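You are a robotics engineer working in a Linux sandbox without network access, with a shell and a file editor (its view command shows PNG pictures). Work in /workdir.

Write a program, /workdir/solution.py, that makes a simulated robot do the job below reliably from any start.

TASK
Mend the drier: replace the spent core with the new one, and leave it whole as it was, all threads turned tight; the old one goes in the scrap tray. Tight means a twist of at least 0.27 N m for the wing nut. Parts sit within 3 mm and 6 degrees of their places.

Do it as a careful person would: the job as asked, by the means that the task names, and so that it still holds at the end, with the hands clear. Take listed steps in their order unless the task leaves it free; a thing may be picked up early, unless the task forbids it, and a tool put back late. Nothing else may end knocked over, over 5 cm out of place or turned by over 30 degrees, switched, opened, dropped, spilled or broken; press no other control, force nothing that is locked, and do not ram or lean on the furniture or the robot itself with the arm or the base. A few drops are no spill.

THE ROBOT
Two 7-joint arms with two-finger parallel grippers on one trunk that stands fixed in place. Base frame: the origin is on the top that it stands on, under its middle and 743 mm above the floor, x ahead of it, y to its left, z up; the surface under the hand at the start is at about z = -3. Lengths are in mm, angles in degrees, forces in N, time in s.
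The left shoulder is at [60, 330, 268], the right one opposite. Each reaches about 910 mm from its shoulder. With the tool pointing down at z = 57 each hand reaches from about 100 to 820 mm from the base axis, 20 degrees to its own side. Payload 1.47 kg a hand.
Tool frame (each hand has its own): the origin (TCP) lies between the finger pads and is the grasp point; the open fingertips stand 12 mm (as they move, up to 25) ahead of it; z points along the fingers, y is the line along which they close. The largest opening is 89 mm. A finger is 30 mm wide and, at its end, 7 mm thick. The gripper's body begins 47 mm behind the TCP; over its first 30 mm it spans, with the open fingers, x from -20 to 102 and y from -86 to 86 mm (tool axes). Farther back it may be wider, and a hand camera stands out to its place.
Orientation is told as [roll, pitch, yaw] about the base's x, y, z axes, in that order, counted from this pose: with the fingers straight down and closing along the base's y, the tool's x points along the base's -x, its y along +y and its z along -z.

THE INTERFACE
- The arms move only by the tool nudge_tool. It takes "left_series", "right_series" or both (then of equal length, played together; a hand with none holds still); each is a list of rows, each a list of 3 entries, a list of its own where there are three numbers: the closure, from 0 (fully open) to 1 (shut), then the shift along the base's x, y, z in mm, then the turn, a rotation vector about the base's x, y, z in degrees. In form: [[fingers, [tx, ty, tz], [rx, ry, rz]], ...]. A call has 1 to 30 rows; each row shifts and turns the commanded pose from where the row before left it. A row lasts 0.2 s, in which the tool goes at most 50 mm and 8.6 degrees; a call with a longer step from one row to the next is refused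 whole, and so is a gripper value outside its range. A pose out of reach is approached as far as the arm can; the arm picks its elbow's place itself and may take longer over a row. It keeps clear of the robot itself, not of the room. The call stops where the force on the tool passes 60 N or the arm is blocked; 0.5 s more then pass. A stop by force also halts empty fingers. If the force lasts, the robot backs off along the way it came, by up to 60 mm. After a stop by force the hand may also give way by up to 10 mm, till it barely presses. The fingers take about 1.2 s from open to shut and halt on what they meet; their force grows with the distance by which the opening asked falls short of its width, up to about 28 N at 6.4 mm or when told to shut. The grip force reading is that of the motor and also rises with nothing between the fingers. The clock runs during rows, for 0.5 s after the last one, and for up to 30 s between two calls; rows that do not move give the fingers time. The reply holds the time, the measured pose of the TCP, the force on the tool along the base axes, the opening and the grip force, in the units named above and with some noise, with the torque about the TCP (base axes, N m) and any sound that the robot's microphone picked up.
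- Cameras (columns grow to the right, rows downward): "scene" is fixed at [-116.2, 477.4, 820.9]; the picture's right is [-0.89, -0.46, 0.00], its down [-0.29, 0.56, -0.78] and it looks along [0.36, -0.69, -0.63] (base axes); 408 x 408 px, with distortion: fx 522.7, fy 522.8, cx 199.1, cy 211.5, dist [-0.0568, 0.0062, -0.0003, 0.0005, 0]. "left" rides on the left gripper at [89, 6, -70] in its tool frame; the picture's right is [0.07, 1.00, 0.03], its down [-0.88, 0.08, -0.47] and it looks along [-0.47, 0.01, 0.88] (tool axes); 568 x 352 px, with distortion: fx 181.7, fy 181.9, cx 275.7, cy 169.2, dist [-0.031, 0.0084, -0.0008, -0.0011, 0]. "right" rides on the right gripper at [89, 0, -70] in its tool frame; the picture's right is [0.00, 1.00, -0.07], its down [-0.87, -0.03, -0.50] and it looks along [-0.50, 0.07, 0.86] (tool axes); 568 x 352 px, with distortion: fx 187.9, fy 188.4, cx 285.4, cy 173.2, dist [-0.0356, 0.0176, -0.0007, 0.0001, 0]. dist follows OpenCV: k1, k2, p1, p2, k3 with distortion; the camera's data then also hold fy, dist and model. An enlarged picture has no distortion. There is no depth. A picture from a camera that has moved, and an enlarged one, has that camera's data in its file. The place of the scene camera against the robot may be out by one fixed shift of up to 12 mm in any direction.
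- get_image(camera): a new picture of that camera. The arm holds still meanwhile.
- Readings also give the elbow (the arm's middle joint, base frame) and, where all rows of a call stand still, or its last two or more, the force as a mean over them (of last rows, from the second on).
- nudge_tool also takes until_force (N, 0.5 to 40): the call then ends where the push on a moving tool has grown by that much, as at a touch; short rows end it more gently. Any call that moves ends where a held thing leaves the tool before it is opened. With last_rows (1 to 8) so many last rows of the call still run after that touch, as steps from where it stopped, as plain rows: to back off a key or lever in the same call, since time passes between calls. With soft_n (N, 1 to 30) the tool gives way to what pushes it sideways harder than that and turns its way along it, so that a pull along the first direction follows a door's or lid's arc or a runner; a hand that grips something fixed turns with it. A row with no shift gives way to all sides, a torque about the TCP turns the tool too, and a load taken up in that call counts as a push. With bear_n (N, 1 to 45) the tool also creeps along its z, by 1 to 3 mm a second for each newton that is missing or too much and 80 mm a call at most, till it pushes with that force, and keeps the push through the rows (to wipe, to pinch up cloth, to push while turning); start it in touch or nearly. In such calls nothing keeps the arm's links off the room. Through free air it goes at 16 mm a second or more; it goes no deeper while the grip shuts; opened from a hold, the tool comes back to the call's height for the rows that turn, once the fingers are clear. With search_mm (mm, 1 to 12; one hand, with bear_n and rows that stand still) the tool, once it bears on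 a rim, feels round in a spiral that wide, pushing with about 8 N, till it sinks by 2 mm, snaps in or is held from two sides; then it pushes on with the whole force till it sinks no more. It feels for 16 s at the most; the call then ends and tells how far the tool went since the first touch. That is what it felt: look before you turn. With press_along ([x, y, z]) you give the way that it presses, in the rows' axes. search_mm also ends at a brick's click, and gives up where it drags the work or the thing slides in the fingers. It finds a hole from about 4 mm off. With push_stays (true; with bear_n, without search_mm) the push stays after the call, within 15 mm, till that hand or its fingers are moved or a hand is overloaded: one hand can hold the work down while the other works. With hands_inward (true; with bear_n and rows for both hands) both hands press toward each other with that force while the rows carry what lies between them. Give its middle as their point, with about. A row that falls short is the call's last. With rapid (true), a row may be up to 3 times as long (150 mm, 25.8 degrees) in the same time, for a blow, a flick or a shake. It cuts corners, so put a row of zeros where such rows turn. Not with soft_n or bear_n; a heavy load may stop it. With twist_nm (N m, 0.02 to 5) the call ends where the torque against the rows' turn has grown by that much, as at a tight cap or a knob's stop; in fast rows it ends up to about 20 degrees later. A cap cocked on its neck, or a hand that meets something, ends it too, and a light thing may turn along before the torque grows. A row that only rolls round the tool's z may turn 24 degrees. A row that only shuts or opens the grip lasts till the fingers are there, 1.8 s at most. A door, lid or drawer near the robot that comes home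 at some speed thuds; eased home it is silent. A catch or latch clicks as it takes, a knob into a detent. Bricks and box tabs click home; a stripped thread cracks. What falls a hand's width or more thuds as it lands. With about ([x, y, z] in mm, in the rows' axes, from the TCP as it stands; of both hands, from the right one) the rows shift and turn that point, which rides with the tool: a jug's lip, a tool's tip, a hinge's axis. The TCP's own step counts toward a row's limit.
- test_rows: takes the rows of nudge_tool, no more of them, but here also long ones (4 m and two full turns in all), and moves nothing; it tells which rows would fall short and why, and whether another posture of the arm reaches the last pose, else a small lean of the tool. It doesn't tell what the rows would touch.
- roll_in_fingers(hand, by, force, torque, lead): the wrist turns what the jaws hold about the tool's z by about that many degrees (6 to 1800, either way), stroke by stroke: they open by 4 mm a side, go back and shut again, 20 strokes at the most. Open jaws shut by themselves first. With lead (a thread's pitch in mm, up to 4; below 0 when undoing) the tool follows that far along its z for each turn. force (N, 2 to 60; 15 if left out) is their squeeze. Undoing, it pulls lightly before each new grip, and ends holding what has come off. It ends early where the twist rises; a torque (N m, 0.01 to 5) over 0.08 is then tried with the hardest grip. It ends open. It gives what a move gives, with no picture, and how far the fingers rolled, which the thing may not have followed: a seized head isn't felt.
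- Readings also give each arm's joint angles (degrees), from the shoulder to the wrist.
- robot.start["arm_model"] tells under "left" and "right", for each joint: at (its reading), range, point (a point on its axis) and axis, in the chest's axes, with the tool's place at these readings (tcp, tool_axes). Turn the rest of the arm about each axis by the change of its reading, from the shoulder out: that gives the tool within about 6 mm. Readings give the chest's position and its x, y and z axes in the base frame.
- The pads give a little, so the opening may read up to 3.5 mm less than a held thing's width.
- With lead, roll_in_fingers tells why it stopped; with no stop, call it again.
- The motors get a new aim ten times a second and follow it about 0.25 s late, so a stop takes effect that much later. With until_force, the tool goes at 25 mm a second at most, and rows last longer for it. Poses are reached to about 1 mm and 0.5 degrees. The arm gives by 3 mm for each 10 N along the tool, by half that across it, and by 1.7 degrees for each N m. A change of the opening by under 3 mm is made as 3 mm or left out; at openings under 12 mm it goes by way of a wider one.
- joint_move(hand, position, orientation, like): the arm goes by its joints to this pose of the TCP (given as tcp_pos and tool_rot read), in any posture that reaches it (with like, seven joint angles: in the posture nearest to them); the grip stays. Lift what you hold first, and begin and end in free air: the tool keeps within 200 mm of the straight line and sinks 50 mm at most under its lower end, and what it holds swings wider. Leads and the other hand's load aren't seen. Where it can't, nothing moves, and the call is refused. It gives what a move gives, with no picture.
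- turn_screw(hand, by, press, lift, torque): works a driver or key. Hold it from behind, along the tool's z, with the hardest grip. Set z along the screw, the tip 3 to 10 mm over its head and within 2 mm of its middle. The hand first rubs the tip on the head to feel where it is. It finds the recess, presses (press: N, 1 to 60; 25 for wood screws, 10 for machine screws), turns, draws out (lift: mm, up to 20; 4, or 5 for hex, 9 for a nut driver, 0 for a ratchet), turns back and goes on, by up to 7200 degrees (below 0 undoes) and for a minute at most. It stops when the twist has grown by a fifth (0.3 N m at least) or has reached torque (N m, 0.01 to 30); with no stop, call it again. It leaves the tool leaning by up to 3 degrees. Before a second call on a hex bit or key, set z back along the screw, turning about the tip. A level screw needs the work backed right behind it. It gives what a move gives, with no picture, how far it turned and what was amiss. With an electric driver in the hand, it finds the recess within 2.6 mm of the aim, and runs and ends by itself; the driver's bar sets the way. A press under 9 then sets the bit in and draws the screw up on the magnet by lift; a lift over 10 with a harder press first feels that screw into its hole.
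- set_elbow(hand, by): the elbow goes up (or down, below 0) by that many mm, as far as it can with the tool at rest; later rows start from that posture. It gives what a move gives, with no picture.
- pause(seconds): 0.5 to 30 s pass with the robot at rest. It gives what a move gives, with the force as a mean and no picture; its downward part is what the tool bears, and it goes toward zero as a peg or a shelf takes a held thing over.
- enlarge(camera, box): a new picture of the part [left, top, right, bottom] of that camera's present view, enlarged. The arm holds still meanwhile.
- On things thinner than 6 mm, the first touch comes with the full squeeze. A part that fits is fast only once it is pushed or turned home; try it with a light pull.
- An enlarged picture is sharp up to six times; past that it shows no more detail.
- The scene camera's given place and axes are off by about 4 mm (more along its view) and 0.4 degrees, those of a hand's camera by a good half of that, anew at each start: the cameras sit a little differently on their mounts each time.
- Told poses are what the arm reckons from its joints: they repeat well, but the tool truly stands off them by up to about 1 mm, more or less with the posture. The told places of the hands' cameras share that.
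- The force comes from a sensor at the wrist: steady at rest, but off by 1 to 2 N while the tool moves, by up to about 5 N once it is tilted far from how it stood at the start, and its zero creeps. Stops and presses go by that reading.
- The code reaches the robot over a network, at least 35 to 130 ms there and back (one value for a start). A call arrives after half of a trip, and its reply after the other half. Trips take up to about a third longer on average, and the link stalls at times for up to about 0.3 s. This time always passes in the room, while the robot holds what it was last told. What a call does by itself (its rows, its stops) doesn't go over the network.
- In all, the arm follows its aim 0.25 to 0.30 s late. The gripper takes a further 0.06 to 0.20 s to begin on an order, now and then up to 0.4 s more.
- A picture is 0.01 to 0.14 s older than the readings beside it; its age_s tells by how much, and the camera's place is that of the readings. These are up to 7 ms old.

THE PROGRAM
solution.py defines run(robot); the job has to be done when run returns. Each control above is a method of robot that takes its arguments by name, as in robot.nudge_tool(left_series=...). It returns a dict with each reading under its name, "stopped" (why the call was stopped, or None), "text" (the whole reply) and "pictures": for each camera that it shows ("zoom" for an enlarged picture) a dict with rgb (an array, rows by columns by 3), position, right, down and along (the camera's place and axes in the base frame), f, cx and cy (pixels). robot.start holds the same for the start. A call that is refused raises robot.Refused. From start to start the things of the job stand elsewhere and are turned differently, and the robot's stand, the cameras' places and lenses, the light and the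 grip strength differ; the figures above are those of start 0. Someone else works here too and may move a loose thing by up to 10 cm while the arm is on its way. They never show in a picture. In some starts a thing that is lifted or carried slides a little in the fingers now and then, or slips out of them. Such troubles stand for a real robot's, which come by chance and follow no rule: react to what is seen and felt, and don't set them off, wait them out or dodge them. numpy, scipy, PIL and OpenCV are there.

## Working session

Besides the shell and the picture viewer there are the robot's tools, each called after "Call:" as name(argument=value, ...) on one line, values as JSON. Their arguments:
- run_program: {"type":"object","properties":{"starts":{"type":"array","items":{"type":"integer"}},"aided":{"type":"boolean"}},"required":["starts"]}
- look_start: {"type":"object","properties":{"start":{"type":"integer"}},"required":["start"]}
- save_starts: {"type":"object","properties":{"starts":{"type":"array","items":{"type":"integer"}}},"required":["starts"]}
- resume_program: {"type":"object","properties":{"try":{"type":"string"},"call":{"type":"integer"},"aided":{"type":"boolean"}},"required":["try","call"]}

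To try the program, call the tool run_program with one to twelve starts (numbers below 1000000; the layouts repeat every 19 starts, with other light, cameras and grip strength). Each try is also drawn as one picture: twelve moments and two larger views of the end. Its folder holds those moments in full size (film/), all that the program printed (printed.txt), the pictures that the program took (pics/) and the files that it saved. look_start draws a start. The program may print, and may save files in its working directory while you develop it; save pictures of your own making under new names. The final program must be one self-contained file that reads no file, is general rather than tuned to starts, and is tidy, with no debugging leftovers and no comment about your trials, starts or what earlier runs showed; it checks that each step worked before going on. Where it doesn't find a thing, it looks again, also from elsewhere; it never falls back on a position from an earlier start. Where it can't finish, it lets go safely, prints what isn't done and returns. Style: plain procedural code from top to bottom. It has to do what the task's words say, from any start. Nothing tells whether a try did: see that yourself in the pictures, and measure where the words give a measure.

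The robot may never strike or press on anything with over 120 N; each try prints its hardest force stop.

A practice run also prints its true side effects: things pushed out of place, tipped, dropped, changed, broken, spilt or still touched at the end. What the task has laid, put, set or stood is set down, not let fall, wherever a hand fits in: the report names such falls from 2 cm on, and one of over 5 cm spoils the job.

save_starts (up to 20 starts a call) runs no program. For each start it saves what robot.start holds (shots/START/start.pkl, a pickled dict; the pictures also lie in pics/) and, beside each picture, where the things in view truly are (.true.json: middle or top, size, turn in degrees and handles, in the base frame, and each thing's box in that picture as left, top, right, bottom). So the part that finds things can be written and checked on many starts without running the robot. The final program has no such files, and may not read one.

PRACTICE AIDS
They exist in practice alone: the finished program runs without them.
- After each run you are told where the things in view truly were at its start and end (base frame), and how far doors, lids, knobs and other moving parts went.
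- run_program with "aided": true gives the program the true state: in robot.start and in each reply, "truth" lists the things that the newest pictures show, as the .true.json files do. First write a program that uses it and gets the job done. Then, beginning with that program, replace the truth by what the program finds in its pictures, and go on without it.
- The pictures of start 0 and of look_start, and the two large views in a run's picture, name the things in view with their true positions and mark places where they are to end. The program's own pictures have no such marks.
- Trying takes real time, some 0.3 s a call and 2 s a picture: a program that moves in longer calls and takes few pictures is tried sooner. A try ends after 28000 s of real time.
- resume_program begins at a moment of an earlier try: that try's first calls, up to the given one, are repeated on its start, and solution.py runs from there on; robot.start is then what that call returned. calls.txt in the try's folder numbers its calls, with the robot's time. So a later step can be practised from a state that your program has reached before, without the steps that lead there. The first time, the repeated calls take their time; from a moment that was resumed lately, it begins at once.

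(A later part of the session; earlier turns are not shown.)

```bash
cd /workdir && cat src/d_survey.py
```

```text
# ---------------------------------------------------------------- finding the things

def set_up(robot):
    work.robot, work.held, work.closure, work.things, work.hand_clouds = robot, None, 0.0, [], {}
    note(robot.start)
    picture = robot.start["pictures"]["left"]
    work.lens, work.told_mount = lens_of(picture), inv(work.tool) @ camera_pose(picture)
    work.mount, work.gain, work.table, work.edge = work.told_mount, 1, -5.0, np.array([1, 0, 560])
    work.finger, work.ball = finger_shape(), unit(surface(box([-1, 1], [-1, 1], [-1, 1]), 0.3))
    work.base = make_thing("drier's base", base_shape(), GREEN)
    work.tray = make_thing("scrap tray", tray_shape(), RED)
    work.leaflet = make_thing("leaflet", leaflet_shape(), period=360)
    work.shell = make_thing("shell", shell_shape(), GREEN, [(90, roll) for roll in (-20, -10, 0, 10, 20)])
    work.plate = make_thing("spring plate", plate_shape(), None, [(30, 0), (121, 0), (180, 0)], 1)
    core, nut = core_shape(), nut_shape()
    work.spent = make_thing("spent core", core, BROWN, [(90, 0)], 1)
    work.fresh = make_thing("new core", core, CREAM, [(90, 0)], 1)
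    work.nuts = [make_thing("wing nut", nut, BRASS, [(113, 0), (90, -18), (90, 18), (180, 0)]) for _ in range(2)]
    work.trunk = make_thing("robot", trunk_shape())
    work.trunk.pose = pose()
    describe_holds()


def seat(height=0.0, side=0):
    """A pose on the drier's axis, or on that of one of its rods."""
    return work.base.pose @ pose(work.base.size * (side * ROD_SPREAD, 0, height))


def find_on_table(thing, views, sizes, stretches, count, floor=0.0):
    """Search the whole table for an upright thing of uncertain size; returns the share of its edges that fit."""
    spots, tries, results = table_grid((-220, 821), (-570, 471), floor), [], [(0, 0, None, thing.size)]
    for size in sizes:
        thing.size = np.ones(3) * size
        tries += [(score, at, thing.size) for score, at in sweep(thing, views, [(0, 0)], spots, count)]
    for _, thing.pose, thing.size in best_first(tries)[:5]:
        share = fit_with_size(thing, views, stretches)
        results.append((share * likeness(thing, views, thing.pose)[0], share, thing.pose, thing.size))
    _, share, thing.pose, thing.size = best_first(results)[0]
    return share


def measure_drier():
    """From all round the drier, fit its place and size together with the camera's seat on the hand."""
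    shell, base = work.shell, work.base
    base.pose, base.size = shell.pose, shell.size
    centre = seat(110)[:3, 3]
    views = look_round(centre + 100 * UP, lambda: [wide_view(), close_view(centre, 85)])
    if not views:
        raise Trouble("the drier is out of reach")
    set_jaws(26)
    views.append(close_view(apply(work.tool, 12 * UP), 26))
    start, size = shell.pose, shell.size

    def place(numbers):
        work.mount = work.told_mount @ pose(numbers[:3], numbers[3:6])
        shell.size = base.size = size + numbers[6] / 100
        shell.pose = start @ pose(numbers[7:10], UP * numbers[10])
        base.pose = shell.pose @ pose((*numbers[11:13], 0), UP * numbers[13])

    pairs = [(view, thing) for view in views for thing in [shell, base] + view.fingers]
    spreads = [3, 3, 3, 0.3, 0.3, 0.3, 5, 10, 10, 10, 5, 0.1, 0.1, 0.05]
    if adjust(pairs, place, spreads, (14, 12, 10, 8, 8, 6, 5, 4, 3, 2.5, 2)) < 0.55:
        raise Trouble("the drier does not look as it should")
    work.table = seat(-SEAT_HEIGHT)[2, 3]
    for part in [work.plate, work.spent, work.fresh] + work.nuts:
        part.size = shell.size
    work.spent.pose, work.plate.pose = seat(), seat(CORE_LENGTH - PEG_LENGTH)
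    for nut, side in zip(work.nuts, (-1, 1)):
        nut.pose, nut.side, nut.snug, nut.tight = seat(FLANGE_TOP, side), side, False, False
        identify(nut, views[1::2], spun(nut, nut.pose), 2, (0, 3, 6, 9))
    return views[:-1:2]


def grey_of(views):
    """The table's colour, which is the commonest tint in the upper half of the views."""
    pixels = np.vstack([view.image[:len(view.image) // 2:3, ::3].reshape(-1, 3) for view in views]) + 1
    for spread in (0.12, 0.06, 0.04):
        tints = pixels / pixels.mean(1, keepdims=True)
        offsets = norm(tints - np.median(tints, axis=0), axis=1)
        pixels = pixels[offsets <= max(spread, np.median(offsets))]
    return pixels.mean(0, dtype=float).astype(np.float32)


def measure_far_edge(views):
    """Find the line ahead of the robot at which the table's grey ends."""
    places, lines = table_grid((400, 900), (-300, 500), step=10), []
    grey = votes_at(places, views, [colour_map(view, None) - 0.6 for view in views], others())
    for angle, offset in product(np.radians(range(-12, 13)), range(500, 860, 5)):
        line = np.array([np.cos(angle), np.sin(angle), offset])
        short = offset - places[:, :2] @ line[:2]
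        lines.append((grey @ (np.sign(short) * np.exp(-abs(short) / 80)), line))
    work.edge = best_first(lines)[0][1]


def survey():
    """Look round from one station after another till drier, tray and new core are found."""
    views = []
    for station in STATIONS:
        more = look_round(station)
        if not more:
            continue
        if not views:
            # Enlarged pictures have a colour cast of their own.
            work.grey, work.gain = grey_of(more), grey_of(more[-1:]) / grey_of([close_view(work.tool[:3, 3], np.inf)])
        views += more
        if work.base.pose is None:
            if find_on_table(work.shell, views, (0.9, 0.98), [[1, 1, 1]], 4, 0.94 * SEAT_HEIGHT) < 0.45:
                work.shell.pose = None
                continue
            views += measure_drier()
        for thing, sizes, stretches, count, least in (
                (work.leaflet, (0.94, 0.98, 1.02, 1.06), [[1, 1, 1]], 16, 0.4),
                (work.tray, [(0.92, 0.92, 1), (0.92, 1.04, 1), (1.04, 1.04, 1)], np.eye(3), 3, 0.5),
                (work.fresh, [work.base.size], [[0, 0, 0]], 250, 0.6)):
            if find_on_table(thing, views, sizes, stretches, count) < least:
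                thing.pose = None
        if work.tray.pose is not None and work.fresh.pose is not None:
            return measure_far_edge(views)
    missing = [thing.name for thing in (work.base, work.tray, work.fresh) if thing.pose is None]
    raise Trouble("cannot find the " + " nor the ".join(missing))


def still_there(thing):
    """With one picture, confirm and refine the place of a part whose height is known."""
    before, view = thing.pose, view_of(thing)
    thing.pose = search(thing, [view], [before], 4)[0][1]
    share = fit(thing, [view], (5, 5, 0.05, 0.03, 0.03, 5))
    there = share * likeness(thing, [view], thing.pose)[0] > SURE
    thing.pose = nearest_twin(thing, thing.pose, before) if there else before
    return there


def confirm(thing):
    """Look at a thing closely where it should be; returns whether it stands or lies there."""
    thing.pose = raised(thing.pose, max(0, work.table - lowest(thing)))
    views, expected = views_from_above(thing), spun(thing, thing.pose)
    fallen = rest_poses(thing, thing.rests, middle(thing), lowest(thing))
    thing.in_doubt = not (identify(thing, views, expected, 10, (-4, 0, 4)) > 2 * SURE
                          or identify(thing, views, expected + fallen, 24, (-5, 0, 5)))
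    return not thing.in_doubt


def supports(thing):
    """Spots that a part may have come to rest on: the table and the top faces of the other things."""
    table = table_grid((-40, 850), (-480, 480))
    spots = [table[past_edge(table) < -35]]
    for other in others(thing, work.leaflet, work.trunk):
        cloud = apply(sized(other), other.shape.cloud)
        spots.append(cloud[(outside(cloud - UP, [other]) < -0.3) & (outside(cloud + 3 * UP, [other]) > 1)])
    return np.vstack(spots)


def hunt(thing, station):
    """Search for a lost thing from high above one place; returns whether it was found."""
    views = look_round(station, lambda: [close_view(np.r_[station[:2], work.table], 190)])
    if not views:
        return False
    guesses = [search(thing, views, spun(thing, clue), 15, range(0, 130, 10))[0] for clue in thing.clues]
    doubtful = []
    for _, thing.pose in best_first(guesses + sweep(thing, views, thing.rests, supports(thing), 25))[:12]:
        new = all(norm(middle(thing) - middle(thing, at)) > 25 for at, _ in doubtful)
        views = views_from_above(thing, 25, HIGH) if len(doubtful) < 3 and new and plausible(thing) else []
        if views:
            doubtful.append((thing.pose, views))
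            starts = rest_poses(thing, thing.rests, middle(thing), lowest(thing))
            if identify(thing, views, starts, 8 + thing.shape.radius / 3, (-8, 0, 8)) and confirm(thing):
                return True
    for thing.pose, views in doubtful:
        starts = any_poses(thing, middle(thing))
        if identify(thing, views, starts, 8 + thing.shape.radius / 4, (-16, -8, 0, 8, 16, 24)) and confirm(thing):
            return True
    return False


def find(thing):
    """Look for a lost thing round the places where it was last, then all over the table."""
    if thing.pose is not None:
        thing.clues = [thing.pose]
    near = np.clip(np.mean([clue[:2, 3] for clue in thing.clues], axis=0), (170, -160), (450, 160))
    for station in [(*near, HIGH)] + STATIONS:
        thing.pose = None
        if hunt(thing, station):
            return
    thing.pose = None
    raise Trouble("cannot find the " + thing.name)


def covered(thing):
    """Whether a part is hidden under the shell or the spring plate."""
    return thing.pose is not None and any(
        lid.pose is not None and norm((middle(lid) - middle(thing))[:2]) < 20 and highest(lid) > highest(thing)
        for lid in (work.shell, work.plate))


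def take_stock():
    """Look at each thing whose place is in doubt, the tall shell first; then search for those that are not there."""
    ease_arm()
    for things in [work.shell], [work.tray, work.plate, work.fresh, work.spent] + work.nuts:
        for thing in things:
            if thing.in_doubt and thing.pose is not None and not covered(thing):
                confirm(thing)
        for thing in things:
            if thing.in_doubt and not covered(thing):
                find(thing)


def doubt_all():
    for thing in work.things:
        thing.in_doubt = True
```

```bash
cd /workdir && cat src/e_handling.py
```

```text
# ---------------------------------------------------------------- taking a part up

def describe_holds():
    """How each part is gripped.

    Standing, it is taken from above: by that width, at those yaws, with the fingertips at that height.
    Lying, it is pinched by its girth, at the height of its waist.
    """
    round_about = range(0, 360, 10)
    work.shell.hold = SimpleNamespace(width=23.6, yaws=(90, 270), tips=FLANGE_TOP + 3.5, girth=71, waist=70)
    work.plate.hold = SimpleNamespace(width=28, yaws=round_about, tips=16.5, girth=51.4, waist=11)
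    work.spent.hold = work.fresh.hold = SimpleNamespace(width=53.2, yaws=round_about, tips=57, girth=53.2, waist=50)
    for nut in work.nuts:
        nut.hold = SimpleNamespace(width=5.4, yaws=(0, 180), tips=15.6, girth=42, waist=18)


def tip_reach(opening):
    return 11.3 + finger_advance(opening)


def grasp_on(thing, yaw, lean=0):
    """The tool's pose in the frame of a part that it holds from above."""
    size = thing.size[0]
    tips = pointing_down(UP * (thing.hold.tips * size + 16 * abs(np.sin(np.radians(lean)))), yaw)
    return tips @ pose(turn=(0, lean, 0)) @ pose(-UP * tip_reach(thing.hold.width * size))


def pinch_on(thing, yaw, lean, aside):
    """The tool's pose and the width for level jaws that pinch a part however it lies, that far off their middle."""
    tool = pointing_down(apply(sized(thing), UP * thing.hold.waist), yaw) @ pose(turn=(0, lean, 0))
    across = apply(inv(tool) @ sized(thing), thing.shape.corners)[:, 1]
    width = min(np.ptp(across), thing.hold.girth * thing.size[0])
    tool = tool @ pose((aside, (across.min() + across.max()) / 2, 14 - tip_reach(width)))
    tips = apply(tool @ finger_poses(width)[0], work.finger.corners)[:, 2].min()
    return raised(tool, max(0, max(lowest(thing), work.table) + 0.8 - tips)), width


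def righted(thing, grip, width):
    """The most upright attitude in which a part that is held so can be set on the table."""
    hinge = unit(np.cross(UP, grip[2, :3]))
    for tilt in [*range(0, 33, 4), *sorted(tilt for tilt, _ in thing.rests if tilt > 32)]:
        attitude = pose(turn=tilt * hinge)
        if hand_level(attitude @ inv(grip), width) > lowest(thing, attitude):
            return attitude
    return thing.pose


def grasps(thing):
    """The ways to take a part as it stands or lies, the best first, each as (cost, the tool's pose, width, opening)."""
    ways, tilt, width = [], tilt_of(thing.pose), thing.hold.width * thing.size[0]
    if tilt < 35:
        for yaw, lean in product(thing.hold.yaws, (0, -12, 12, -24, 24)):
            ways.append((4 * abs(lean), thing.pose @ grasp_on(thing, yaw, lean), width, width + 18))
    lying = 20 < tilt < 160
    along = bearing(thing.pose[:3, 2 if lying else 1])
    turns = range(0, 360, 180 if lying and thing.shape.radius > 45 else 30)
    for turn, lean, aside in product(turns, range(-40, 61, 5), (0, -10, 10)):
        tool, width = pinch_on(thing, along + turn, lean, aside)
        left_tilt = tilt_of(righted(thing, inv(tool) @ thing.pose, width))
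        askew = turn % 180 > 0 and (lying or thing.period > 1)
        ways.append((300 + abs(lean) + 4 * left_tilt + 600 * askew + 30 * abs(aside), tool, width,
                     min(width + 18 - 0.8 * abs(aside), WIDEST)))
    return sorted(ways, key=lambda way: way[0])


def holding(width):
    return max(2.0, width - 4.5) < work.opening < width + 3


def take_hold(thing):
    work.held, work.grip = thing, inv(work.tool) @ thing.pose
    work.grip[1, 3] -= middle(thing, work.grip)[1]
    thing.clues, thing.in_doubt, thing.set_down = [thing.pose], True, False


def pick(thing, goal=None):
    """Take a part where it was last seen, if possible in a way that lets the hand bring it to the goal."""
    room, whole_room, before, options = room_round(thing), room_round(), thing.pose, []
    for cost, tool, width, opening in grasps(thing):
        if sum(option[0] < cost for option in options) >= 30:
            break
        cost += wrist_cost(tool) + crowding(room, tool, opening)
        if cost < np.inf and outside(apply(tool, hand_cloud(opening)), [thing]).min() > 1:
            if goal is not None:
                there = goal @ inv(before) @ tool
                cost += min(wrist_cost(there) + crowding(room, there, opening), 250)
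            entry = way_in(whole_room, tool, opening)[-1]
            hover = raised(entry, highest(thing) + 25 - apply(entry, hand_cloud(opening))[:, 2].min())
            options.append((cost, [hover, raised(hover, -15), entry, tool], width, opening))
    best = best_in_reach(options, lambda option: route(option[1][0]) + option[1])
    if not best:
        raise Mishap("the hand cannot get at the " + thing.name)
    _, way, width, opening = best
    travel(way[0])
    watch_for_moved_things()
    set_jaws(opening)
    if not still_there(thing):
        raise Mishap(f"the {thing.name} is not where it was")
    way = [thing.pose @ inv(before) @ corner for corner in way]
    settle_on(way[1])
    if (feel_to(way[2], 7) or feel_to(way[3], 7)) and norm((way[3] - work.tool)[:3, 3]) > 4:
        raise Mishap(f"something is in the way of the {thing.name}")
    play([jaw_row(0)])
    if not max(2, 0.3 * width) < work.opening < width + 5:
        let_go()
        raise Mishap(f"the fingers have missed the {thing.name}")
    take_hold(thing)


def held_from_above(thing):
    return holding(thing.hold.width * thing.size[0]) and tilt_of(work.grip) > (152 if thing.period == 1 else 174)


# ---------------------------------------------------------------- setting a part down

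def look_in_hand():
    """Measure how the part sits in the fingers; returns whether it is seen there."""
    thing, view = work.held, view_of(work.held, 8)
    pads = view.tool @ pose(UP * (tip_reach(work.opening) - 8))
    slides, hangs = box([0], [0], np.arange(2, -20, -1.0)), held_from_above(thing)
    tries, results = [], []
    for swing in range(-30, 31, 3):
        start = pads @ pose(turn=(0, swing, 0)) @ inv(pads) @ view.tool @ work.grip
        scores = likeness(thing, [view], start, slides)
        tries.append((scores.max() + (swing == 0), raised(start, slides[scores.argmax(), 2]), swing))
    for _, thing.pose, swing in best_first(tries)[:3]:
        share = fit(thing, [view], (2, 0.3, 3, 0.5, 1 if hangs and not swing else 3, 0.5), axes=view.tool)
        results.append((share - 0.1 * (swing != 0), thing.pose))
        if hangs and results[0][0] > 0.35:
            break
    share, at = best_first(results)[0]
    if share > 0.35:
        work.grip = inv(view.tool) @ at
    thing.pose = work.tool @ work.grip
    return share > 0.35


def lower_onto(thing, goals, stops, exact):
    """Lower the held part onto the best of the (cost, pose) goals, checking it at these heights above."""
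    room, options = room_round(thing), []
    for cost, goal in goals:
        tool = goal @ inv(work.grip)
        options.append((cost + crowding(room, tool, work.opening + 14) + wrist_cost(tool), goal, tool))
    best = best_in_reach(options, lambda option: route(raised(option[2], stops[0])) + [option[2]])
    if not best:
        raise Mishap("there is no room to set down the " + thing.name)
    goal, force = best[1], 14 if thing is work.shell else 5
    thing.clues.append(goal)
    travel(raised(best[2], stops[0]))
    if not exact:
        watch_for_moved_things()
    for height, lower in zip(stops, stops[1:] + [-8 if exact else -14]):
        if not look_in_hand() and exact:
            raise Mishap(f"the {thing.name} sits badly in the fingers")
        if exact:
            settle_on(raised(goal, height) @ inv(work.grip))
        if feel_to(raised(work.tool, goal[2, 3] + lower - thing.pose[2, 3]), force):
            break
    if exact and thing.pose[2, 3] - goal[2, 3] > 3.5:
        play([row()] * 3, bear_n=force, search_mm=4)
    if thing.pose[2, 3] - goal[2, 3] > (3.5 if exact else 22):
        raise Mishap(f"the {thing.name} does not go into its place")
    work.grip = inv(work.tool) @ raised(thing.pose, goal[2, 3] - thing.pose[2, 3])
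    thing.pose, thing.set_down = goal, True


def turned_ways(thing, goals, cost=0.0):
    """The goals, each with its cost and a further one for turning the part that far."""
    return [(cost + norm(turn_of(goal @ inv(thing.pose))) / 10, goal) for goal in goals]


def set_aside(thing):
    """Set the held part on bare table near by, as upright as the hold allows."""
    attitude = righted(thing, work.grip, work.opening)
    need = norm(apply(attitude, thing.shape.corners - thing.shape.centre)[:, :2] - attitude[:2, 3], axis=1).max()
    bare = (room_round(thing).narrow <= np.float32(work.table)).astype(np.uint8)
    places = table_grid((130, 500), (-260, 300), step=15)
    space = 2 * cv2.distanceTransform(bare, cv2.DIST_L2, 5)[cells_of(places)] - need
    costs = norm(places[:, :2] - middle(thing)[:2], axis=1) / 4 + np.where(space > 14, np.maximum(0, 55 - space), np.inf)
    costs += np.maximum(0, abs(norm(places[:, :2] - SHOULDER, axis=1) - 410) - 125)
    costs += np.maximum(0, 250 - norm(places[:, :2] - SHOULDER * [1, -1], axis=1))
    goals = []
    for _ in range(16):
        cost, place = costs.min(), places[costs.argmin()]
        ways = [resting(thing, yawed(yaw) @ attitude, place, work.table) for yaw in range(0, 360, 20)]
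        goals += turned_ways(thing, ways, cost)
        costs[norm(places - place, axis=1) < 50] = np.inf
    lower_onto(thing, goals, [22], False)
    let_go()


def move_aside(thing):
    pick(thing)
    set_aside(thing)


def scrap(core):
    pick(core)
    if not held_from_above(core):
        return set_aside(core)
    goals = []
    for spot in box([0, -22, 22], [0, -22, 22], [0]):
        floor = pose(np.r_[apply(work.tray.pose, spot)[:2], work.table + 4])
        goals += turned_ways(core, [floor @ yawed(yaw) for yaw in range(0, 360, 20)], norm(spot))
    lower_onto(core, goals, [45], False)
    let_go()


def home_of(part):
    """Where a part of the drier belongs."""
    if part is work.plate:
        return raised(pose(work.fresh.pose[:3, 3]), (CORE_LENGTH - PEG_LENGTH) * part.size[0])
    return seat()


def fit_in(part):
    """Put a part in its place on the drier; the shell goes back the way round that it was."""
    pick(part, seat() if part is work.shell else None)
    if not held_from_above(part):
        return set_aside(part)
    if part is work.shell:
        lower_onto(part, [(0, seat()), (1000, seat() @ yawed(180))], [132, 28], True)
    else:
        ways = turned_ways(part, [home_of(part) @ yawed(yaw) for yaw in range(0, 360, 15)])
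        lower_onto(part, ways, [20 if part is work.plate else 30], True)
    let_go()


# ---------------------------------------------------------------- the wing nuts

def over_nut(nut, yaw):
    return pointing_down(nut.pose[:3, 3] + grasp_on(nut, 0)[:3, 3], yaw)


def plan_strokes(nut):
    """The freest sweep of the hand round a nut, as the yaw at its clockwise end and its angle."""
    room, options = room_round(nut), []
    costs = {yaw: crowding(room, over_nut(nut, yaw), PAST_WINGS) for yaw in range(0, 360, 15)}
    for yaw, stroke in product(costs, (180, 90)):
        wrist = wrist_at(over_nut(nut, yaw))
        if -155 < wrist < 160 - stroke:
            cost = 15 * np.mean([costs[(yaw + turn) % 360] for turn in range(-15, stroke + 16, 15)])
            options.append((cost + abs(wrist + stroke / 2) - 20 * stroke, yaw, stroke))
    best = best_in_reach(options, lambda option: route(over_nut(nut, option[1] - 12))
                         + [over_nut(nut, option[1] + option[2] + 12)])
    if not best:
        raise Trouble("there is no room to turn a wing nut")
    return best[1:]


def straddle(nut):
    """Bring the open fingers down beside the wings; returns the angle of a stroke and how far into it the hand is."""
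    yaw = bearing(nut.pose[:3, 0])
    nut.pose = pose(np.r_[(nut.pose[:2, 3] + seat(0, nut.side)[:2, 3]) / 2, nut.pose[2, 3]], UP * yaw)
    start, stroke = plan_strokes(nut)
    into = (yaw - 2 * nut.snug - start) % stroke
    tool = over_nut(nut, start + into)
    set_jaws(PAST_WINGS)
    travel(raised(tool, 16))
    settle_on(raised(tool, 16))
    if feel_to(tool, 7):
        raise Mishap("something is in the way of a wing nut")
    nut.in_doubt = True
    return stroke, into


def regrip(nut, turn):
    """Open past the wings, turn the hand back and take the wings again, by their faces or by their tips."""
    if turn:
        play([jaw_row(PAST_WINGS)])
        play(spin_rows(turn))
        error = over_nut(nut, 0)[:3, 3] - work.tool[:3, 3]
        if abs(error).max() > 0.8:
            play([row(error)])
    play([jaw_row(0)])
    if not (holding(nut.hold.width * nut.size[0]) or holding(nut.hold.girth * nut.size[0])):
        let_go()
        raise Mishap("the fingers have missed a wing nut")


def take_nut_off(nut):
    """Turn a nut up its rod till it follows a light pull, and set it aside."""
    lead, top = PITCH * nut.size[0] / 360, seat(ROD_TOP)[2, 3]
    nut.snug = nut.tight = False
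    stroke, into = straddle(nut)
    angle, back = stroke - into, 0
    for _ in range(int(((top - nut.pose[2, 3]) / lead + 1440) / stroke)):
        regrip(nut, back)
        rise = np.clip(top - 0.5 - nut.pose[2, 3], 0, angle * lead)
        if play(spin_rows(angle, rise)):
            break
        nut.pose, angle, back = raised(nut.pose, rise) @ yawed(angle), stroke, -stroke
        if nut.pose[2, 3] > top - 1.2:
            take_hold(nut)
            if not feel_to(raised(work.tool, 9), 4.5):
                return set_aside(nut)
            work.held, nut.pose = None, nut.clues[0]
    let_go()
    raise Mishap("a wing nut does not come off")


def put_nut_on(nut):
    """Set a nut on the tip of its rod and give it most of a turn."""
    pick(nut)
    if not held_from_above(nut):
        return set_aside(nut)
    goals = [seat(ROD_TOP - 1.5, nut.side) @ yawed(yaw) for yaw in range(0, 360, 10)]
    lower_onto(nut, [(-wrist_at(goal @ inv(work.grip)), goal) for goal in goals], [12], True)
    for angle in range(int(work.wrist) + 160, 30, -30):
        shares = np.linspace(0, 1, 13)[1:]
        corners = [raised(nut.pose, -share * angle / 330) @ yawed(-share * angle) @ inv(work.grip) for share in shares]
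        if in_reach(corners):
            play(rows_through(corners), twist_nm=0.15)
            break
    let_go()


def turn_tight(last):
    """Turn on in small steps, to that angle of the wrist at most; returns whether the twist stays high enough."""
    twists = [0.0, work.twist]
    while min(twists[-2:]) < TIGHT and twists[-1] < TIGHT + 0.12:
        if work.wrist <= last:
            return False
        play([row(turn=-UP * np.clip(9 * (TIGHT + 0.1 - max(twists[-2:])), 1, 3))])
        twists.append(work.twist)
    return True


def tighten_nut(nut):
    """Run a nut down its rod till it is snug, then turn it tight."""
    lead, seated = PITCH * nut.size[0] / 360, seat(FLANGE_TOP)[2, 3]
    stroke, into = straddle(nut)
    last = work.wrist - into
    for count in range(int(((nut.pose[2, 3] - seated) / lead + 1440) / stroke)):
        regrip(nut, stroke if count else 0)
        gap, wrist = nut.pose[2, 3] - seated, work.wrist
        sink = np.clip(min(gap, (wrist - last) * lead), 0, None)
        if wrist > last and (gap > 2 or not nut.snug):
            nut.snug = bool(play(spin_rows(last - wrist, -sink, 23 if gap > 1.8 else 6.1), twist_nm=0.12))
        nut.tight = nut.snug and turn_tight(last)
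        nut.pose = raised(nut.pose, -sink) @ yawed(work.wrist - wrist)
        if nut.tight:
            return let_go()
    let_go()
    raise Mishap("a wing nut does not get tight")


# ---------------------------------------------------------------- the job

def stands_at(thing, goal, slack=2.8):
    return norm(thing.pose[:3, 3] - goal[:3, 3]) < slack and tilt_of(thing.pose) < 5


def threaded(nut):
    offset = nut.pose[:3, 3] - seat(FLANGE_TOP, nut.side)[:3, 3]
    return norm(offset[:2]) < 2.5 and -3 < offset[2] < 13 and tilt_of(nut.pose) < 10


def stands_aside(part):
    """Whether a part stands upright on the table, off the drier."""
    return tilt_of(part.pose) < 15 and part.pose[2, 3] < work.table + 10


def in_tray(core):
    return abs(apply(inv(sized(work.tray)), middle(core))[:2]).max() < 55 and middle(core)[2] < work.table + 52


def steps_left():
    """What is still to do as the things lie now, in its order; each step is (words, action, part)."""
    stack = [work.fresh, work.plate, work.shell]
    while stack and stack[0].set_down and stands_at(stack[0], home_of(stack[0])):
        stack.pop(0)
    steps = []
    for nut in work.nuts:
        jammed = nut.tight and not stands_at(nut, seat(FLANGE_TOP, nut.side))
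        if threaded(nut) and (stack or jammed):
            steps.append(("take a wing nut off", take_nut_off, nut))
        elif stack and not stands_aside(nut):
            steps.append(("set a wing nut aside", move_aside, nut))
    steps += [(f"set the {part.name} aside", move_aside, part) for part in stack[:0:-1] if not stands_aside(part)]
    if not in_tray(work.spent):
        steps.append(("put the spent core in the scrap tray", scrap, work.spent))
    steps += [(f"put the {part.name} in its place", fit_in, part) for part in stack]
    for nut in work.nuts:
        if stack or not threaded(nut):
            steps.append(("put a wing nut on", put_nut_on, nut))
        if stack or not nut.tight:
            steps.append(("tighten a wing nut", tighten_nut, nut))
    return steps


def work_through():
    """Do one step after another, and see after each how the things lie."""
    mishaps = 0
    for _ in range(50):
        try:
            if work.held:
                set_aside(work.held)
            take_stock()
            steps = steps_left()
            work.to_do = [words for words, _, _ in steps]
            if not steps:
                return
            _, action, part = steps[0]
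            action(part)
        except Mishap as reason:
            print(f"Mishap: {reason}.")
            doubt_all()
            mishaps += 1
            if mishaps > 14:
                break
    raise Trouble("the job does not get on")


def clear_hand():
    """Set down whatever is held, open the hand and take it up."""
    try:
        if work.held:
            feel_to(raised(work.tool, work.table - lowest(work.held) - 10), 14 if work.held is work.shell else 5)
        let_go()
        withdraw()
    except (Mishap, work.robot.Refused) as reason:
        print(f"The hand may not be clear: {reason}.")


def run(robot):
    set_up(robot)
    work.to_do = ["the whole job"]
    try:
        park_right_arm()
        survey()
        work_through()
        # The second nut draws the shell down further, so the first one is tried again, and all is looked at once more.
        work.nuts[0].tight = False
        doubt_all()
        work_through()
        print("The drier is mended.")
    except (Trouble, Mishap, robot.Refused) as reason:
        print(f"Stopped: {reason}. Not done: {'; '.join(work.to_do)}.")
    clear_hand()
```

```bash
cd /workdir && cat dev/debug.py; echo -------; cat dev/drop.py; echo ------; cat dev/off.py; echo -----; cat dev/h4.py; echo ----; cat lg.sh; cat dev/sub.py; ls runs | tail -40; df -h /workdir | tail -1
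```

```text
# ======== debug wrapper (development only)
import pickle as _pk, time as _tm, traceback as _tb
_D = SimpleNamespace(n=0, depth=0, truth={}, clock=0, stop=None, touched=set(), tw=[], elbow=450)
np.set_printoptions(precision=1, suppress=True, linewidth=200)
_TN = {"shell": "drier shell"}
def _desc(t):
    if getattr(t, 'pose', None) is None: return t.name + ' ?'
    s = '%s %s foot %.1f yaw %.1f tilt %.1f' % (t.name, middle(t), t.pose[2, 3], bearing(t.pose[:3, 0]), tilt_of(t.pose))
    L = _D.truth.get(_TN.get(t.name, t.name))
    if L:
        x = min(L, key=lambda x: norm(np.array(x['centre']) - middle(t)))
        s += ' | true %s foot %s yaw %s tilt %s' % ([int(a) for a in x['centre']], x.get('foot_top_z', [None])[0], x['yaw'], x['tilt'])
    return s
_LOG = []
def _say(*a):
    with open('log.txt', 'a') as f: print('%6.1f %s' % (_D.clock, ' ' * _D.depth), *a, file=f)
class _Proxy:
    def __init__(s, r): s.r = r; s.start = r.start; s.Refused = r.Refused; s.calls = 0
    def __getattr__(s, name):
        def f(**k):
            r = getattr(s.r, name)(**k); s.calls += 1
            if 'clock' in r: _D.clock = r['clock']
            if r.get('pictures') and r.get('truth'):
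                T = {}
                for t in r['truth']:
                    if 'centre' in t: T.setdefault(t['name'], []).append(t)
                for n, L in T.items():
                    for t in L:
                        O = _D.truth.get(n, [])
                        h = getattr(work, 'held', None)
                        if O and len(O) >= len(L) + (n == 'wing nut' and len(L) == 1) and min(norm(np.array(o['centre']) - t['centre']) for o in O) > 8 and n not in _D.touched: _say('MOVED', n, [o['centre'] for o in O], t['centre'], t['yaw'], t['tilt'])
                    if not (h and _TN.get(h.name, h.name) == n): _D.touched.discard(n)
                _D.truth.update(T)
            if getattr(work, 'held', None): _D.touched.add(_TN.get(work.held.name, work.held.name))
            if 'left_elbow' in r and r['left_elbow'][2] < _D.elbow - 30: _D.elbow = r['left_elbow'][2]; _say('elbow', r['left_elbow'], r['left_joint angles'])
            if name == 'joint_move' and k['hand'] == 'left': _say('straight', work.reading['left_joint angles'], r['left_joint angles'], r['stopped'] or '')
            if name == 'nudge_tool' and abs(r['left_ft_torque'][2]) > .1 and not r['stopped']: _D.tw.append('%.0f:%.2f' % (r['left_tool_rot'][2], r['left_ft_torque'][2]))
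            if name == 'nudge_tool' and (r['stopped'] or 'search_mm' in k or norm(r['left_contact_force']) > 14):
                ex = [l for l in r['text'].split('\n') if not l.startswith(('left', 'right', 'chest', 'clock'))]
                _say('.', {a: b for a, b in k.items() if 'series' not in a}, r['left_tcp_pos'], r['left_tool_rot'][2], 'F', r['left_contact_force'], 'Tz', r['left_ft_torque'][2], 'w', r['left_gripper_width'], (r['stopped'] or '').split('): ')[-1][:40], ex if 'search_mm' in k else '')
            if name == 'test_rows' and 'every row' not in r['text']: _D.short = getattr(_D, 'short', 0) + 1; (_D.short % 10 == 1) and _say('x', r['text'][:130])
            return r
        return f
_make_view = make_view
def make_view(picture, opening, gain=1):
    v = _make_view(picture, opening, gain); v.n = _D.n
    d = dict(picture); d['rgb'] = cv2.imencode('.png', picture['rgb'])[1]
    d.update(opening=opening, gain=gain, truth=dict(_D.truth), clock=_D.clock, calls=work.robot.calls, work={k: getattr(work, k, None) for k in ('mount', 'told_mount', 'table', 'grey', 'grip', 'tool', 'wrist', 'closure', 'lens', 'edge', 'gain')},
             things=[(t.pose, t.size) for t in work.things], held=[t is work.held for t in work.things])
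    _pk.dump(d, open('v%03d.pkl' % _D.n, 'wb')); _D.n += 1
    return v
def _wrap(name):
    g = globals()[name]
    def f(*a, **k):
        n0 = _D.n; _D.depth += 1; t0 = _tm.process_time(); held = getattr(work, 'held', None)
        try: r = g(*a, **k)
        finally: _D.depth -= 1
        t = a[0] if a and hasattr(a[0], 'shape') and hasattr(a[0], 'name') else held
        vs = [v.n for v in a[1]] if len(a) > 1 and isinstance(a[1], list) and a[1] and hasattr(a[1][0], 'n') else list(range(n0, _D.n))
        _say(name, '->', np.round(r, 2) if isinstance(r, float) else (r if not isinstance(r, (list, np.ndarray, SimpleNamespace)) else ''), _desc(t) if t else '', 'v%d-%d' % (vs[0], vs[-1]) if vs else '',
             ('grip %s %s' % (work.grip[:3, 3], work.grip[:2, 2] * 57.3)) if name == 'look_in_hand' else '', 'q %.2f l %.2f' % (_D.q, _D.l) if name in ('identify', 'still_there', 'look_in_hand') else '', 'c%d cpu %.1f' % (work.robot.calls, _tm.process_time() - t0))
        if name == 'turn_tight': _say('  twists', *_D.tw[-14:]); _D.tw = []
        if name in ('pick', 'lower_onto'): _say('  tool', work.tool[:3, 3], 'yaw %.0f lean' % yaw_of(work.tool), lean_of(work.tool)[:2], 'wrist %.0f w %.1f' % (work.wrist, work.opening))
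        if name == 'measure_drier':
            m = inv(work.told_mount) @ work.mount; _say('  mount', m[:3, 3], turn_of(m), 'size %.3f table %.1f' % (work.base.size[0], work.table), _desc(work.shell))
        if name == 'survey': _say('  edge', bearing(work.edge), work.edge[2], 'gain', 100 * work.gain, 'grey', work.grey)
        if name == _D.stop: raise Trouble('debug stop')
        return r
    globals()[name] = f
_D.q = _D.l = 0
_fit, _likeness = fit, likeness
def fit(*a, **k):
    r = _fit(*a, **k); l = _likeness(a[0], a[1], a[0].pose)[0]
    if getattr(_D, 'key', None) != (a[1][0].n if a[1] else 0, id(a[0])) or r * l > _D.q * _D.l: _D.q, _D.l = r, l
    _D.key = (a[1][0].n if a[1] else 0, id(a[0])); return r
_fws = fit_with_size
def fit_with_size(*a, **k):
    r = _fws(*a, **k); l = _likeness(a[0], a[1], a[0].pose)[0]
    if getattr(_D, 'key', None) != (a[1][0].n if a[1] else 0, id(a[0])) or r * l > _D.q * _D.l: _D.q, _D.l = r, l
    _D.key = (a[1][0].n if a[1] else 0, id(a[0])); return r
for _n in 'find_on_table measure_drier survey identify still_there hunt pick look_in_hand lower_onto straddle take_nut_off put_nut_on turn_tight tighten_nut'.split():
    if _n in globals(): _wrap(_n)
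_print = print
def print(*a, **k):
    _print(*a, **k)
    if 'file' not in k: _say('PRINT', *a)
_run = run
def run(robot):
    try: _run(_Proxy(robot))
    except Exception: _tb.print_exc(); print(_tb.format_exc())
    _say('END real %.0f cpu %.0f pictures %d' % (_tm.time() - _T0, _tm.process_time(), _D.n))
_T0 = _tm.time()
-------


# ======== deliberate drops (development only)
_PLANS = {(391.0, -23.3, 365.2, 365.6, -429.9, 421.3): [('wing nut', 1, 'across', 0.5), ('spent core', 1, 'across', 0.8), ('spring plate', 2, 'across', 0.5)], (373.0, 118.9, 374.5, 352.5, -170.8, 432.0): [('wing nut', 2, 'across', 0.2), ('new core', 1, 'across', 0.95)], (373.4, 118.4, 406.3, 333.4, -205.7, 452.6): [('spring plate', 1, 'across', 0.2), ('spent core', 1, 'across', 0.6)], (362.5, 148.4, 411.7, 362.2, -147.1, 394.1): [('wing nut', 1, 'across', 0.8), ('new core', 1, 'across', 0.4)], (317.1, 42.2, 391.1, 379.6, -264.0, 360.3): [('wing nut', 1, 'across', 0.3), ('shell', 1, 'across', 0.6)], (455.7, 77.5, 383.8, 342.5, -191.2, 352.3): [('new core', 1, 'across', 0.8), ('spring plate', 2, 'across', 0.95)], (385.3, 69.9, 439.4, 335.3, -319.4, 372.0): [('spent core', 1, 'across', 0.1), ('wing nut', 3, 'across', 0.8)], (353.7, 169.0, 424.4, 373.5, -116.9, 364.5): [('spring plate', 1, 'rise', 20), ('spring plate', 2, 'across', 0.6), ('spent core', 1, 'across', 0.95)], (379.4, 94.1, 343.9, 326.2, -216.1, 375.5): [('wing nut', 2, 'across', 0.6), ('shell', 2, 'across', 0.95)], (318.1, 40.4, 415.7, 292.4, -260.9, 442.8): [('new core', 1, 'across', 0.3), ('wing nut', 4, 'across', 0.97)], (384.3, 77.6, 374.6, 317.3, -228.9, 385.6): [('spent core', 1, 'across', 0.2), ('shell', 2, 'across', 0.4)], (319.3, 26.9, 365.7, 299.0, -252.9, 434.7): [('spring plate', 1, 'across', 0.4), ('shell', 2, 'rise', 25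), ('wing nut', 3, 'across', 0.5)]}
_D.picks = {}; _D.plan = None; _D.armed = None
_pick0 = pick
def pick(thing, goal=None):
    r = _pick0(thing, goal)
    if _D.plan is None:
        key = np.r_[work.robot.start['left_tcp_pos'], work.robot.start['right_tcp_pos']]
        _D.plan = sum([p for k, p in _PLANS.items() if norm(key - k) < 3], [])
    return r
_take_hold0 = take_hold
def take_hold(thing):
    _take_hold0(thing); _D.at = work.tool[:3, 3].copy()
_lower0 = lower_onto
def lower_onto(thing, *a):
    if _D.plan is None:
        key = np.r_[work.robot.start['left_tcp_pos'], work.robot.start['right_tcp_pos']]
        _D.plan = sum([p for k, p in _PLANS.items() if norm(key - k) < 3], [])
    n = _D.picks[thing.name] = _D.picks.get(thing.name, 0) + 1
    _D.armed = ([p for p in _D.plan if p[:2] == (thing.name, n)] + [None])[0]
    try: return _lower0(thing, *a)
    finally: _D.armed = None
_getattr0 = _Proxy.__getattr__
def _getattr(s, name):
    f = _getattr0(s, name)
    if name != 'nudge_tool' or not _D.armed or not work.held: return f
    def g(**k):
        rows = k['left_series']; P = work.tool[:3, 3] + np.cumsum([r[1] for r in rows], axis=0) - _D.at
        goal = (work.held.clues[-1] @ inv(work.grip))[:3, 3] - _D.at
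        hit = np.flatnonzero(P[:, 2] >= _D.armed[3] if _D.armed[2] == 'rise' else norm(P[:, :2], axis=1) >= _D.armed[3] * norm(goal[:2]))
        if _D.armed[2] == 'rise' and not len(hit): hit = np.flatnonzero(norm(P[:, :2], axis=1) > 3)[:1] - 1
        if not len(hit): return f(**k)
        f(left_series=rows[:max(hit[0], 0) + 1]); _say('DROP', _D.armed, P[hit[0]] + _D.at); _D.armed = None
        f(left_series=[[0, [0, 0, 0], [0, 0, 0]]]); f(left_series=[[0, [0, 0, 20], [0, 0, 0]]] * 2)
        return f(left_series=[[1, [0, 0, 0], [0, 0, 0]]])
    return g
_Proxy.__getattr__ = _getattr
------
"""offline harness: exec the src files, load saved pictures"""
import pickle,glob,sys,time
sys.path.insert(0,'/workdir')
from mont import mont
for _f in sorted(glob.glob('/workdir/src/*.py')): exec(compile(open(_f).read(),_f,'exec'))
np.set_printoptions(precision=1,suppress=True,linewidth=200)
def toolof(st):
    T=pose(st['left_tcp_pos']);T[:3,:3]=Rotation.from_euler('xyz',st['left_tool_rot'],degrees=True).as_matrix()@np.diag([-1.,1,-1]);return T
def loadviews(files,reset=True):
    P=[pickle.load(open(f,'rb')) for f in files]
    if reset:
        work.things=[];work.finger=finger_shape();work.told_mount=inv(toolof(P[0]['state']))@camera_pose(P[0]);work.mount=work.told_mount.copy();work.table=-5.
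    V=[make_view(p,p['state']['left_gripper_width']) for p in P]
    for v,p in zip(V,P): v.truth=p.get('truth');v.rgb=p['rgb']
    return V
def truth(V):
    T={}
    for v in V:
        for t in v.truth or []:
            if 'centre' in t: T.setdefault(t['name'],{})[t['centre'][1]]=t
    return {k:[x[j] for j in sorted(x)] for k,x in T.items()}
def overlay(v,things=None,z=1):
    im=(255*(np.clip(v.image,0,255)/255)**0.75).astype(np.uint8)
    if z!=1: im=cv2.resize(im,None,fx=z,fy=z)
    for t in (others() if things is None else things):
        m=match_edges(v,t,3)
        if not m: continue
        u=project(v.lens,apply(to_camera(v)@sized(t),m.points));ok=(abs(misses([m]))<1.3)&(m.trust>.25)
        for a,o in zip(u,ok):
            x,y=np.round((a+.5)*z-.5).astype(int);im[y:y+1,x:x+1]=(0,255,255) if o else (255,0,255)
    return im
def desc(t,at=None):
    at=t.pose if at is None else at
    return '%s %s foot %.1f yaw %.1f tilt %.1f size %s'%(t.name,middle(t,at),at[2,3],bearing(at[:3,0]),tilt_of(at),(t.size*100))
import os
def rundir(start): return sorted(glob.glob('/workdir/runs/*_start%s'%start))[-1] if str(start).isdigit() else '/workdir/runs/'+start
def restore(start,n):
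    """set up work as it was when view n was taken"""
    p=pickle.load(open(rundir(start)+'/v%03d.pkl'%n,'rb'))
    if not hasattr(work,'nuts'):
        set_up(SimpleNamespace(start=pickle.load(open('/workdir/shots/0/start.pkl','rb'))))
    for k,v in p['work'].items(): setattr(work,k,v)
    for t,(a,s) in zip(work.things,p['things']): t.pose,t.size=a,s
    work.held=([t for t,h in zip(work.things,p['held']) if h]+[None])[0]; work.opening=p['opening']
    for nut,side in zip(work.nuts,(-1,1)): nut.side,nut.snug,nut.tight=side,False,False
    return p
def views(start,ns):
    V=[]
    for n in ns:
        p=pickle.load(open(rundir(start)+'/v%03d.pkl'%n,'rb'));p['rgb']=cv2.imdecode(p['rgb'],1)
        v=make_view(p,p['opening'],p.get('gain',1));v.rgb=p['rgb'];v.truth=p['truth'];v.n=n;V.append(v)
    return V
def sheet(name,ims,cols=2):
    ims=[np.dstack([i]*3) if i.ndim==2 else i for i in ims];ims=[i if i.dtype==np.uint8 else (np.clip(i,0,1)*255).astype(np.uint8) for i in ims]
    ims=[cv2.resize(i,ims[0].shape[1::-1]) for i in ims];ims+=[0*ims[0]]*(-len(ims)%cols)
    cv2.imwrite(name,np.vstack([np.hstack(ims[i:i+cols]) for i in range(0,len(ims),cols)])[...,::-1])
-----
exec(open('/workdir/dev/off.py').read())
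import re
for d in sorted(glob.glob('runs/0[12][90]_start*')):
    s=d[5:];out={'new core':[],'spent core':[]}
    for l in open(d+'/log.txt'):
        m=re.search(r'identify -> (0\.\d+) (spent core|new core) \[(.*?)\].* tilt (\S+) \| true \[(.*?)\].* v(\d+)-(\d+)',l)
        if not m or float(m[1])<0.16 or m[6]==m[7]: continue
        if norm(np.array(m[3].split(),float)-np.array(m[5].split(','),float))>8: continue
        lying=float(m[4])>45
        if sum(('L' in o)==lying for o in out[m[2]])>=2: continue
        n=int(m[7])
        try: restore(s,n+1)
        except Exception: continue
        t=[t for t in work.things if t.name==m[2]][0]
        if t.pose is None: continue
        px=[]
        for v in views(s,[int(m[6]),n]):
            P=apply(sized(t),t.shape.cloud);P=P[in_sight(v,P,others()+v.fingers)]
            u=project(v.lens,apply(to_camera(v),P)).round().astype(int);px.append((v.image/work.grey)[u[:,1],u[:,0]])
        px=np.vstack(px);out[m[2]].append('%d/%d%s'%(*(100*np.percentile(px[:,1],[50,80])),'L'*lying))
    print(s,' '.join(out['new core']),'|',' '.join(out['spent core']))
restore('020_start8',148);ims=[overlay(v,[]) for v in views('020_start8',[145,147,105,129])]
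sheet('/tmp/a.png',ims,2)
----
#!/bin/bash
# lg.sh start [from [to]] : compact log of the last run of that start
d=$(ls -d /workdir/runs/*_start$1 | tail -1)
awk -v a=${2:-0} -v b=${3:-99999} '$1>=a && $1<=b' $d/log.txt | grep -v "twist_nm': 0.12.*[0-9]  $" | grep -v " straight " | sed -e 's/  */ /g' -e 's/stopped in row [0-9]* (left hand): the//' -e 's/ cpu [0-9.]*//' -e 's/\[ /[/g' | cut -c1-${W:-200}
def sub(p,a,b):
    p='/workdir/'+p;s=open(p).read();assert s.count(a)==1,(p,s.count(a),a);open(p,'w').write(s.replace(a,b))
def fn(p,name,new):
    """replace a whole top-level function"""
    import re
    p='/workdir/'+p;s=open(p).read();i=s.index('\ndef %s('%name)+1;m=re.search(r'\n\n\n(?=\S)',s[i:]);j=i+m.start()+1 if m else len(s)
    open(p,'w').write(s[:i]+new.strip('\n')+'\n'+s[j:] if new else s[:i]+s[j+2:])
017_start191
017_start195
017_start200
017_start203
018_start190
018_start192
018_start193
018_start194
018_start196
018_start197
018_start198
018_start199
018_start200
018_start205
018_start207
018_start208
019_start1
019_start12
019_start14
019_start15
019_start16
019_start2
019_start207
019_start4
019_start6
019_start7
019_start8
019_start9
020_start1
020_start12
020_start14
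020_start15
020_start16
020_start17
020_start2
020_start4
020_start6
020_start7
020_start8
020_start9
/dev/vda        252G  6.1G   76G   8% /
```

```bash
cd /workdir && sed -i "s#sorted(glob.glob('runs/0\[12\]\[90\]_start\*'))#sorted(glob.glob('runs/019_start*')+glob.glob('runs/020_start*'))#" dev/h4.py && rm -f /tmp/a.png && timeout 550 python3 dev/h4.py
```

```text
019_start1 76/92 80/98 | 48/57 40/53
019_start12 126/157 130/171 | 
019_start14 91/116 96/125 | 53/68 45/64
019_start15 82/97 75/88 102/122L 89/106L | 46/56 34/46
019_start16 92/110 82/103 | 
019_start2 93/115 110/139 | 64/81 45/66
019_start207 102/122 104/131 | 60/74 48/71
019_start4 109/136 91/125 | 57/74
019_start6 73/89 79/93 | 43/52 35/48
019_start7 98/121 99/125 | 60/74 61/74
019_start8 116/141 117/141 152/193L 131/156L | 58/75 41/61
019_start9 116/142 98/123 | 61/74 41/61
020_start1 86/110 84/101 | 46/56 53/82L 49/78L
020_start12 109/137 117/151 165/195L 154/182L | 57/79 76/114L 63/101L
020_start14 89/115 85/111 | 59/72 45/65
020_start15 79/97 79/101 | 46/56 33/46
020_start16 92/114 93/112 | 52/65 57/81L 54/80L 48/65
020_start17 97/121 96/119 | 55/69 45/66
020_start2 97/119 96/122 | 59/74 45/67
020_start4 99/125 106/132 136/173L 136/161L | 62/77 58/74
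020_start6 81/94 80/94 109/128L 93/112L | 44/54 35/48
020_start7 98/122 94/121 | 51/65 49/66
020_start8 117/141 112/138 133/167L 124/168L | 59/77 48/72
020_start9 103/138 110/134 | 63/77 41/63
```

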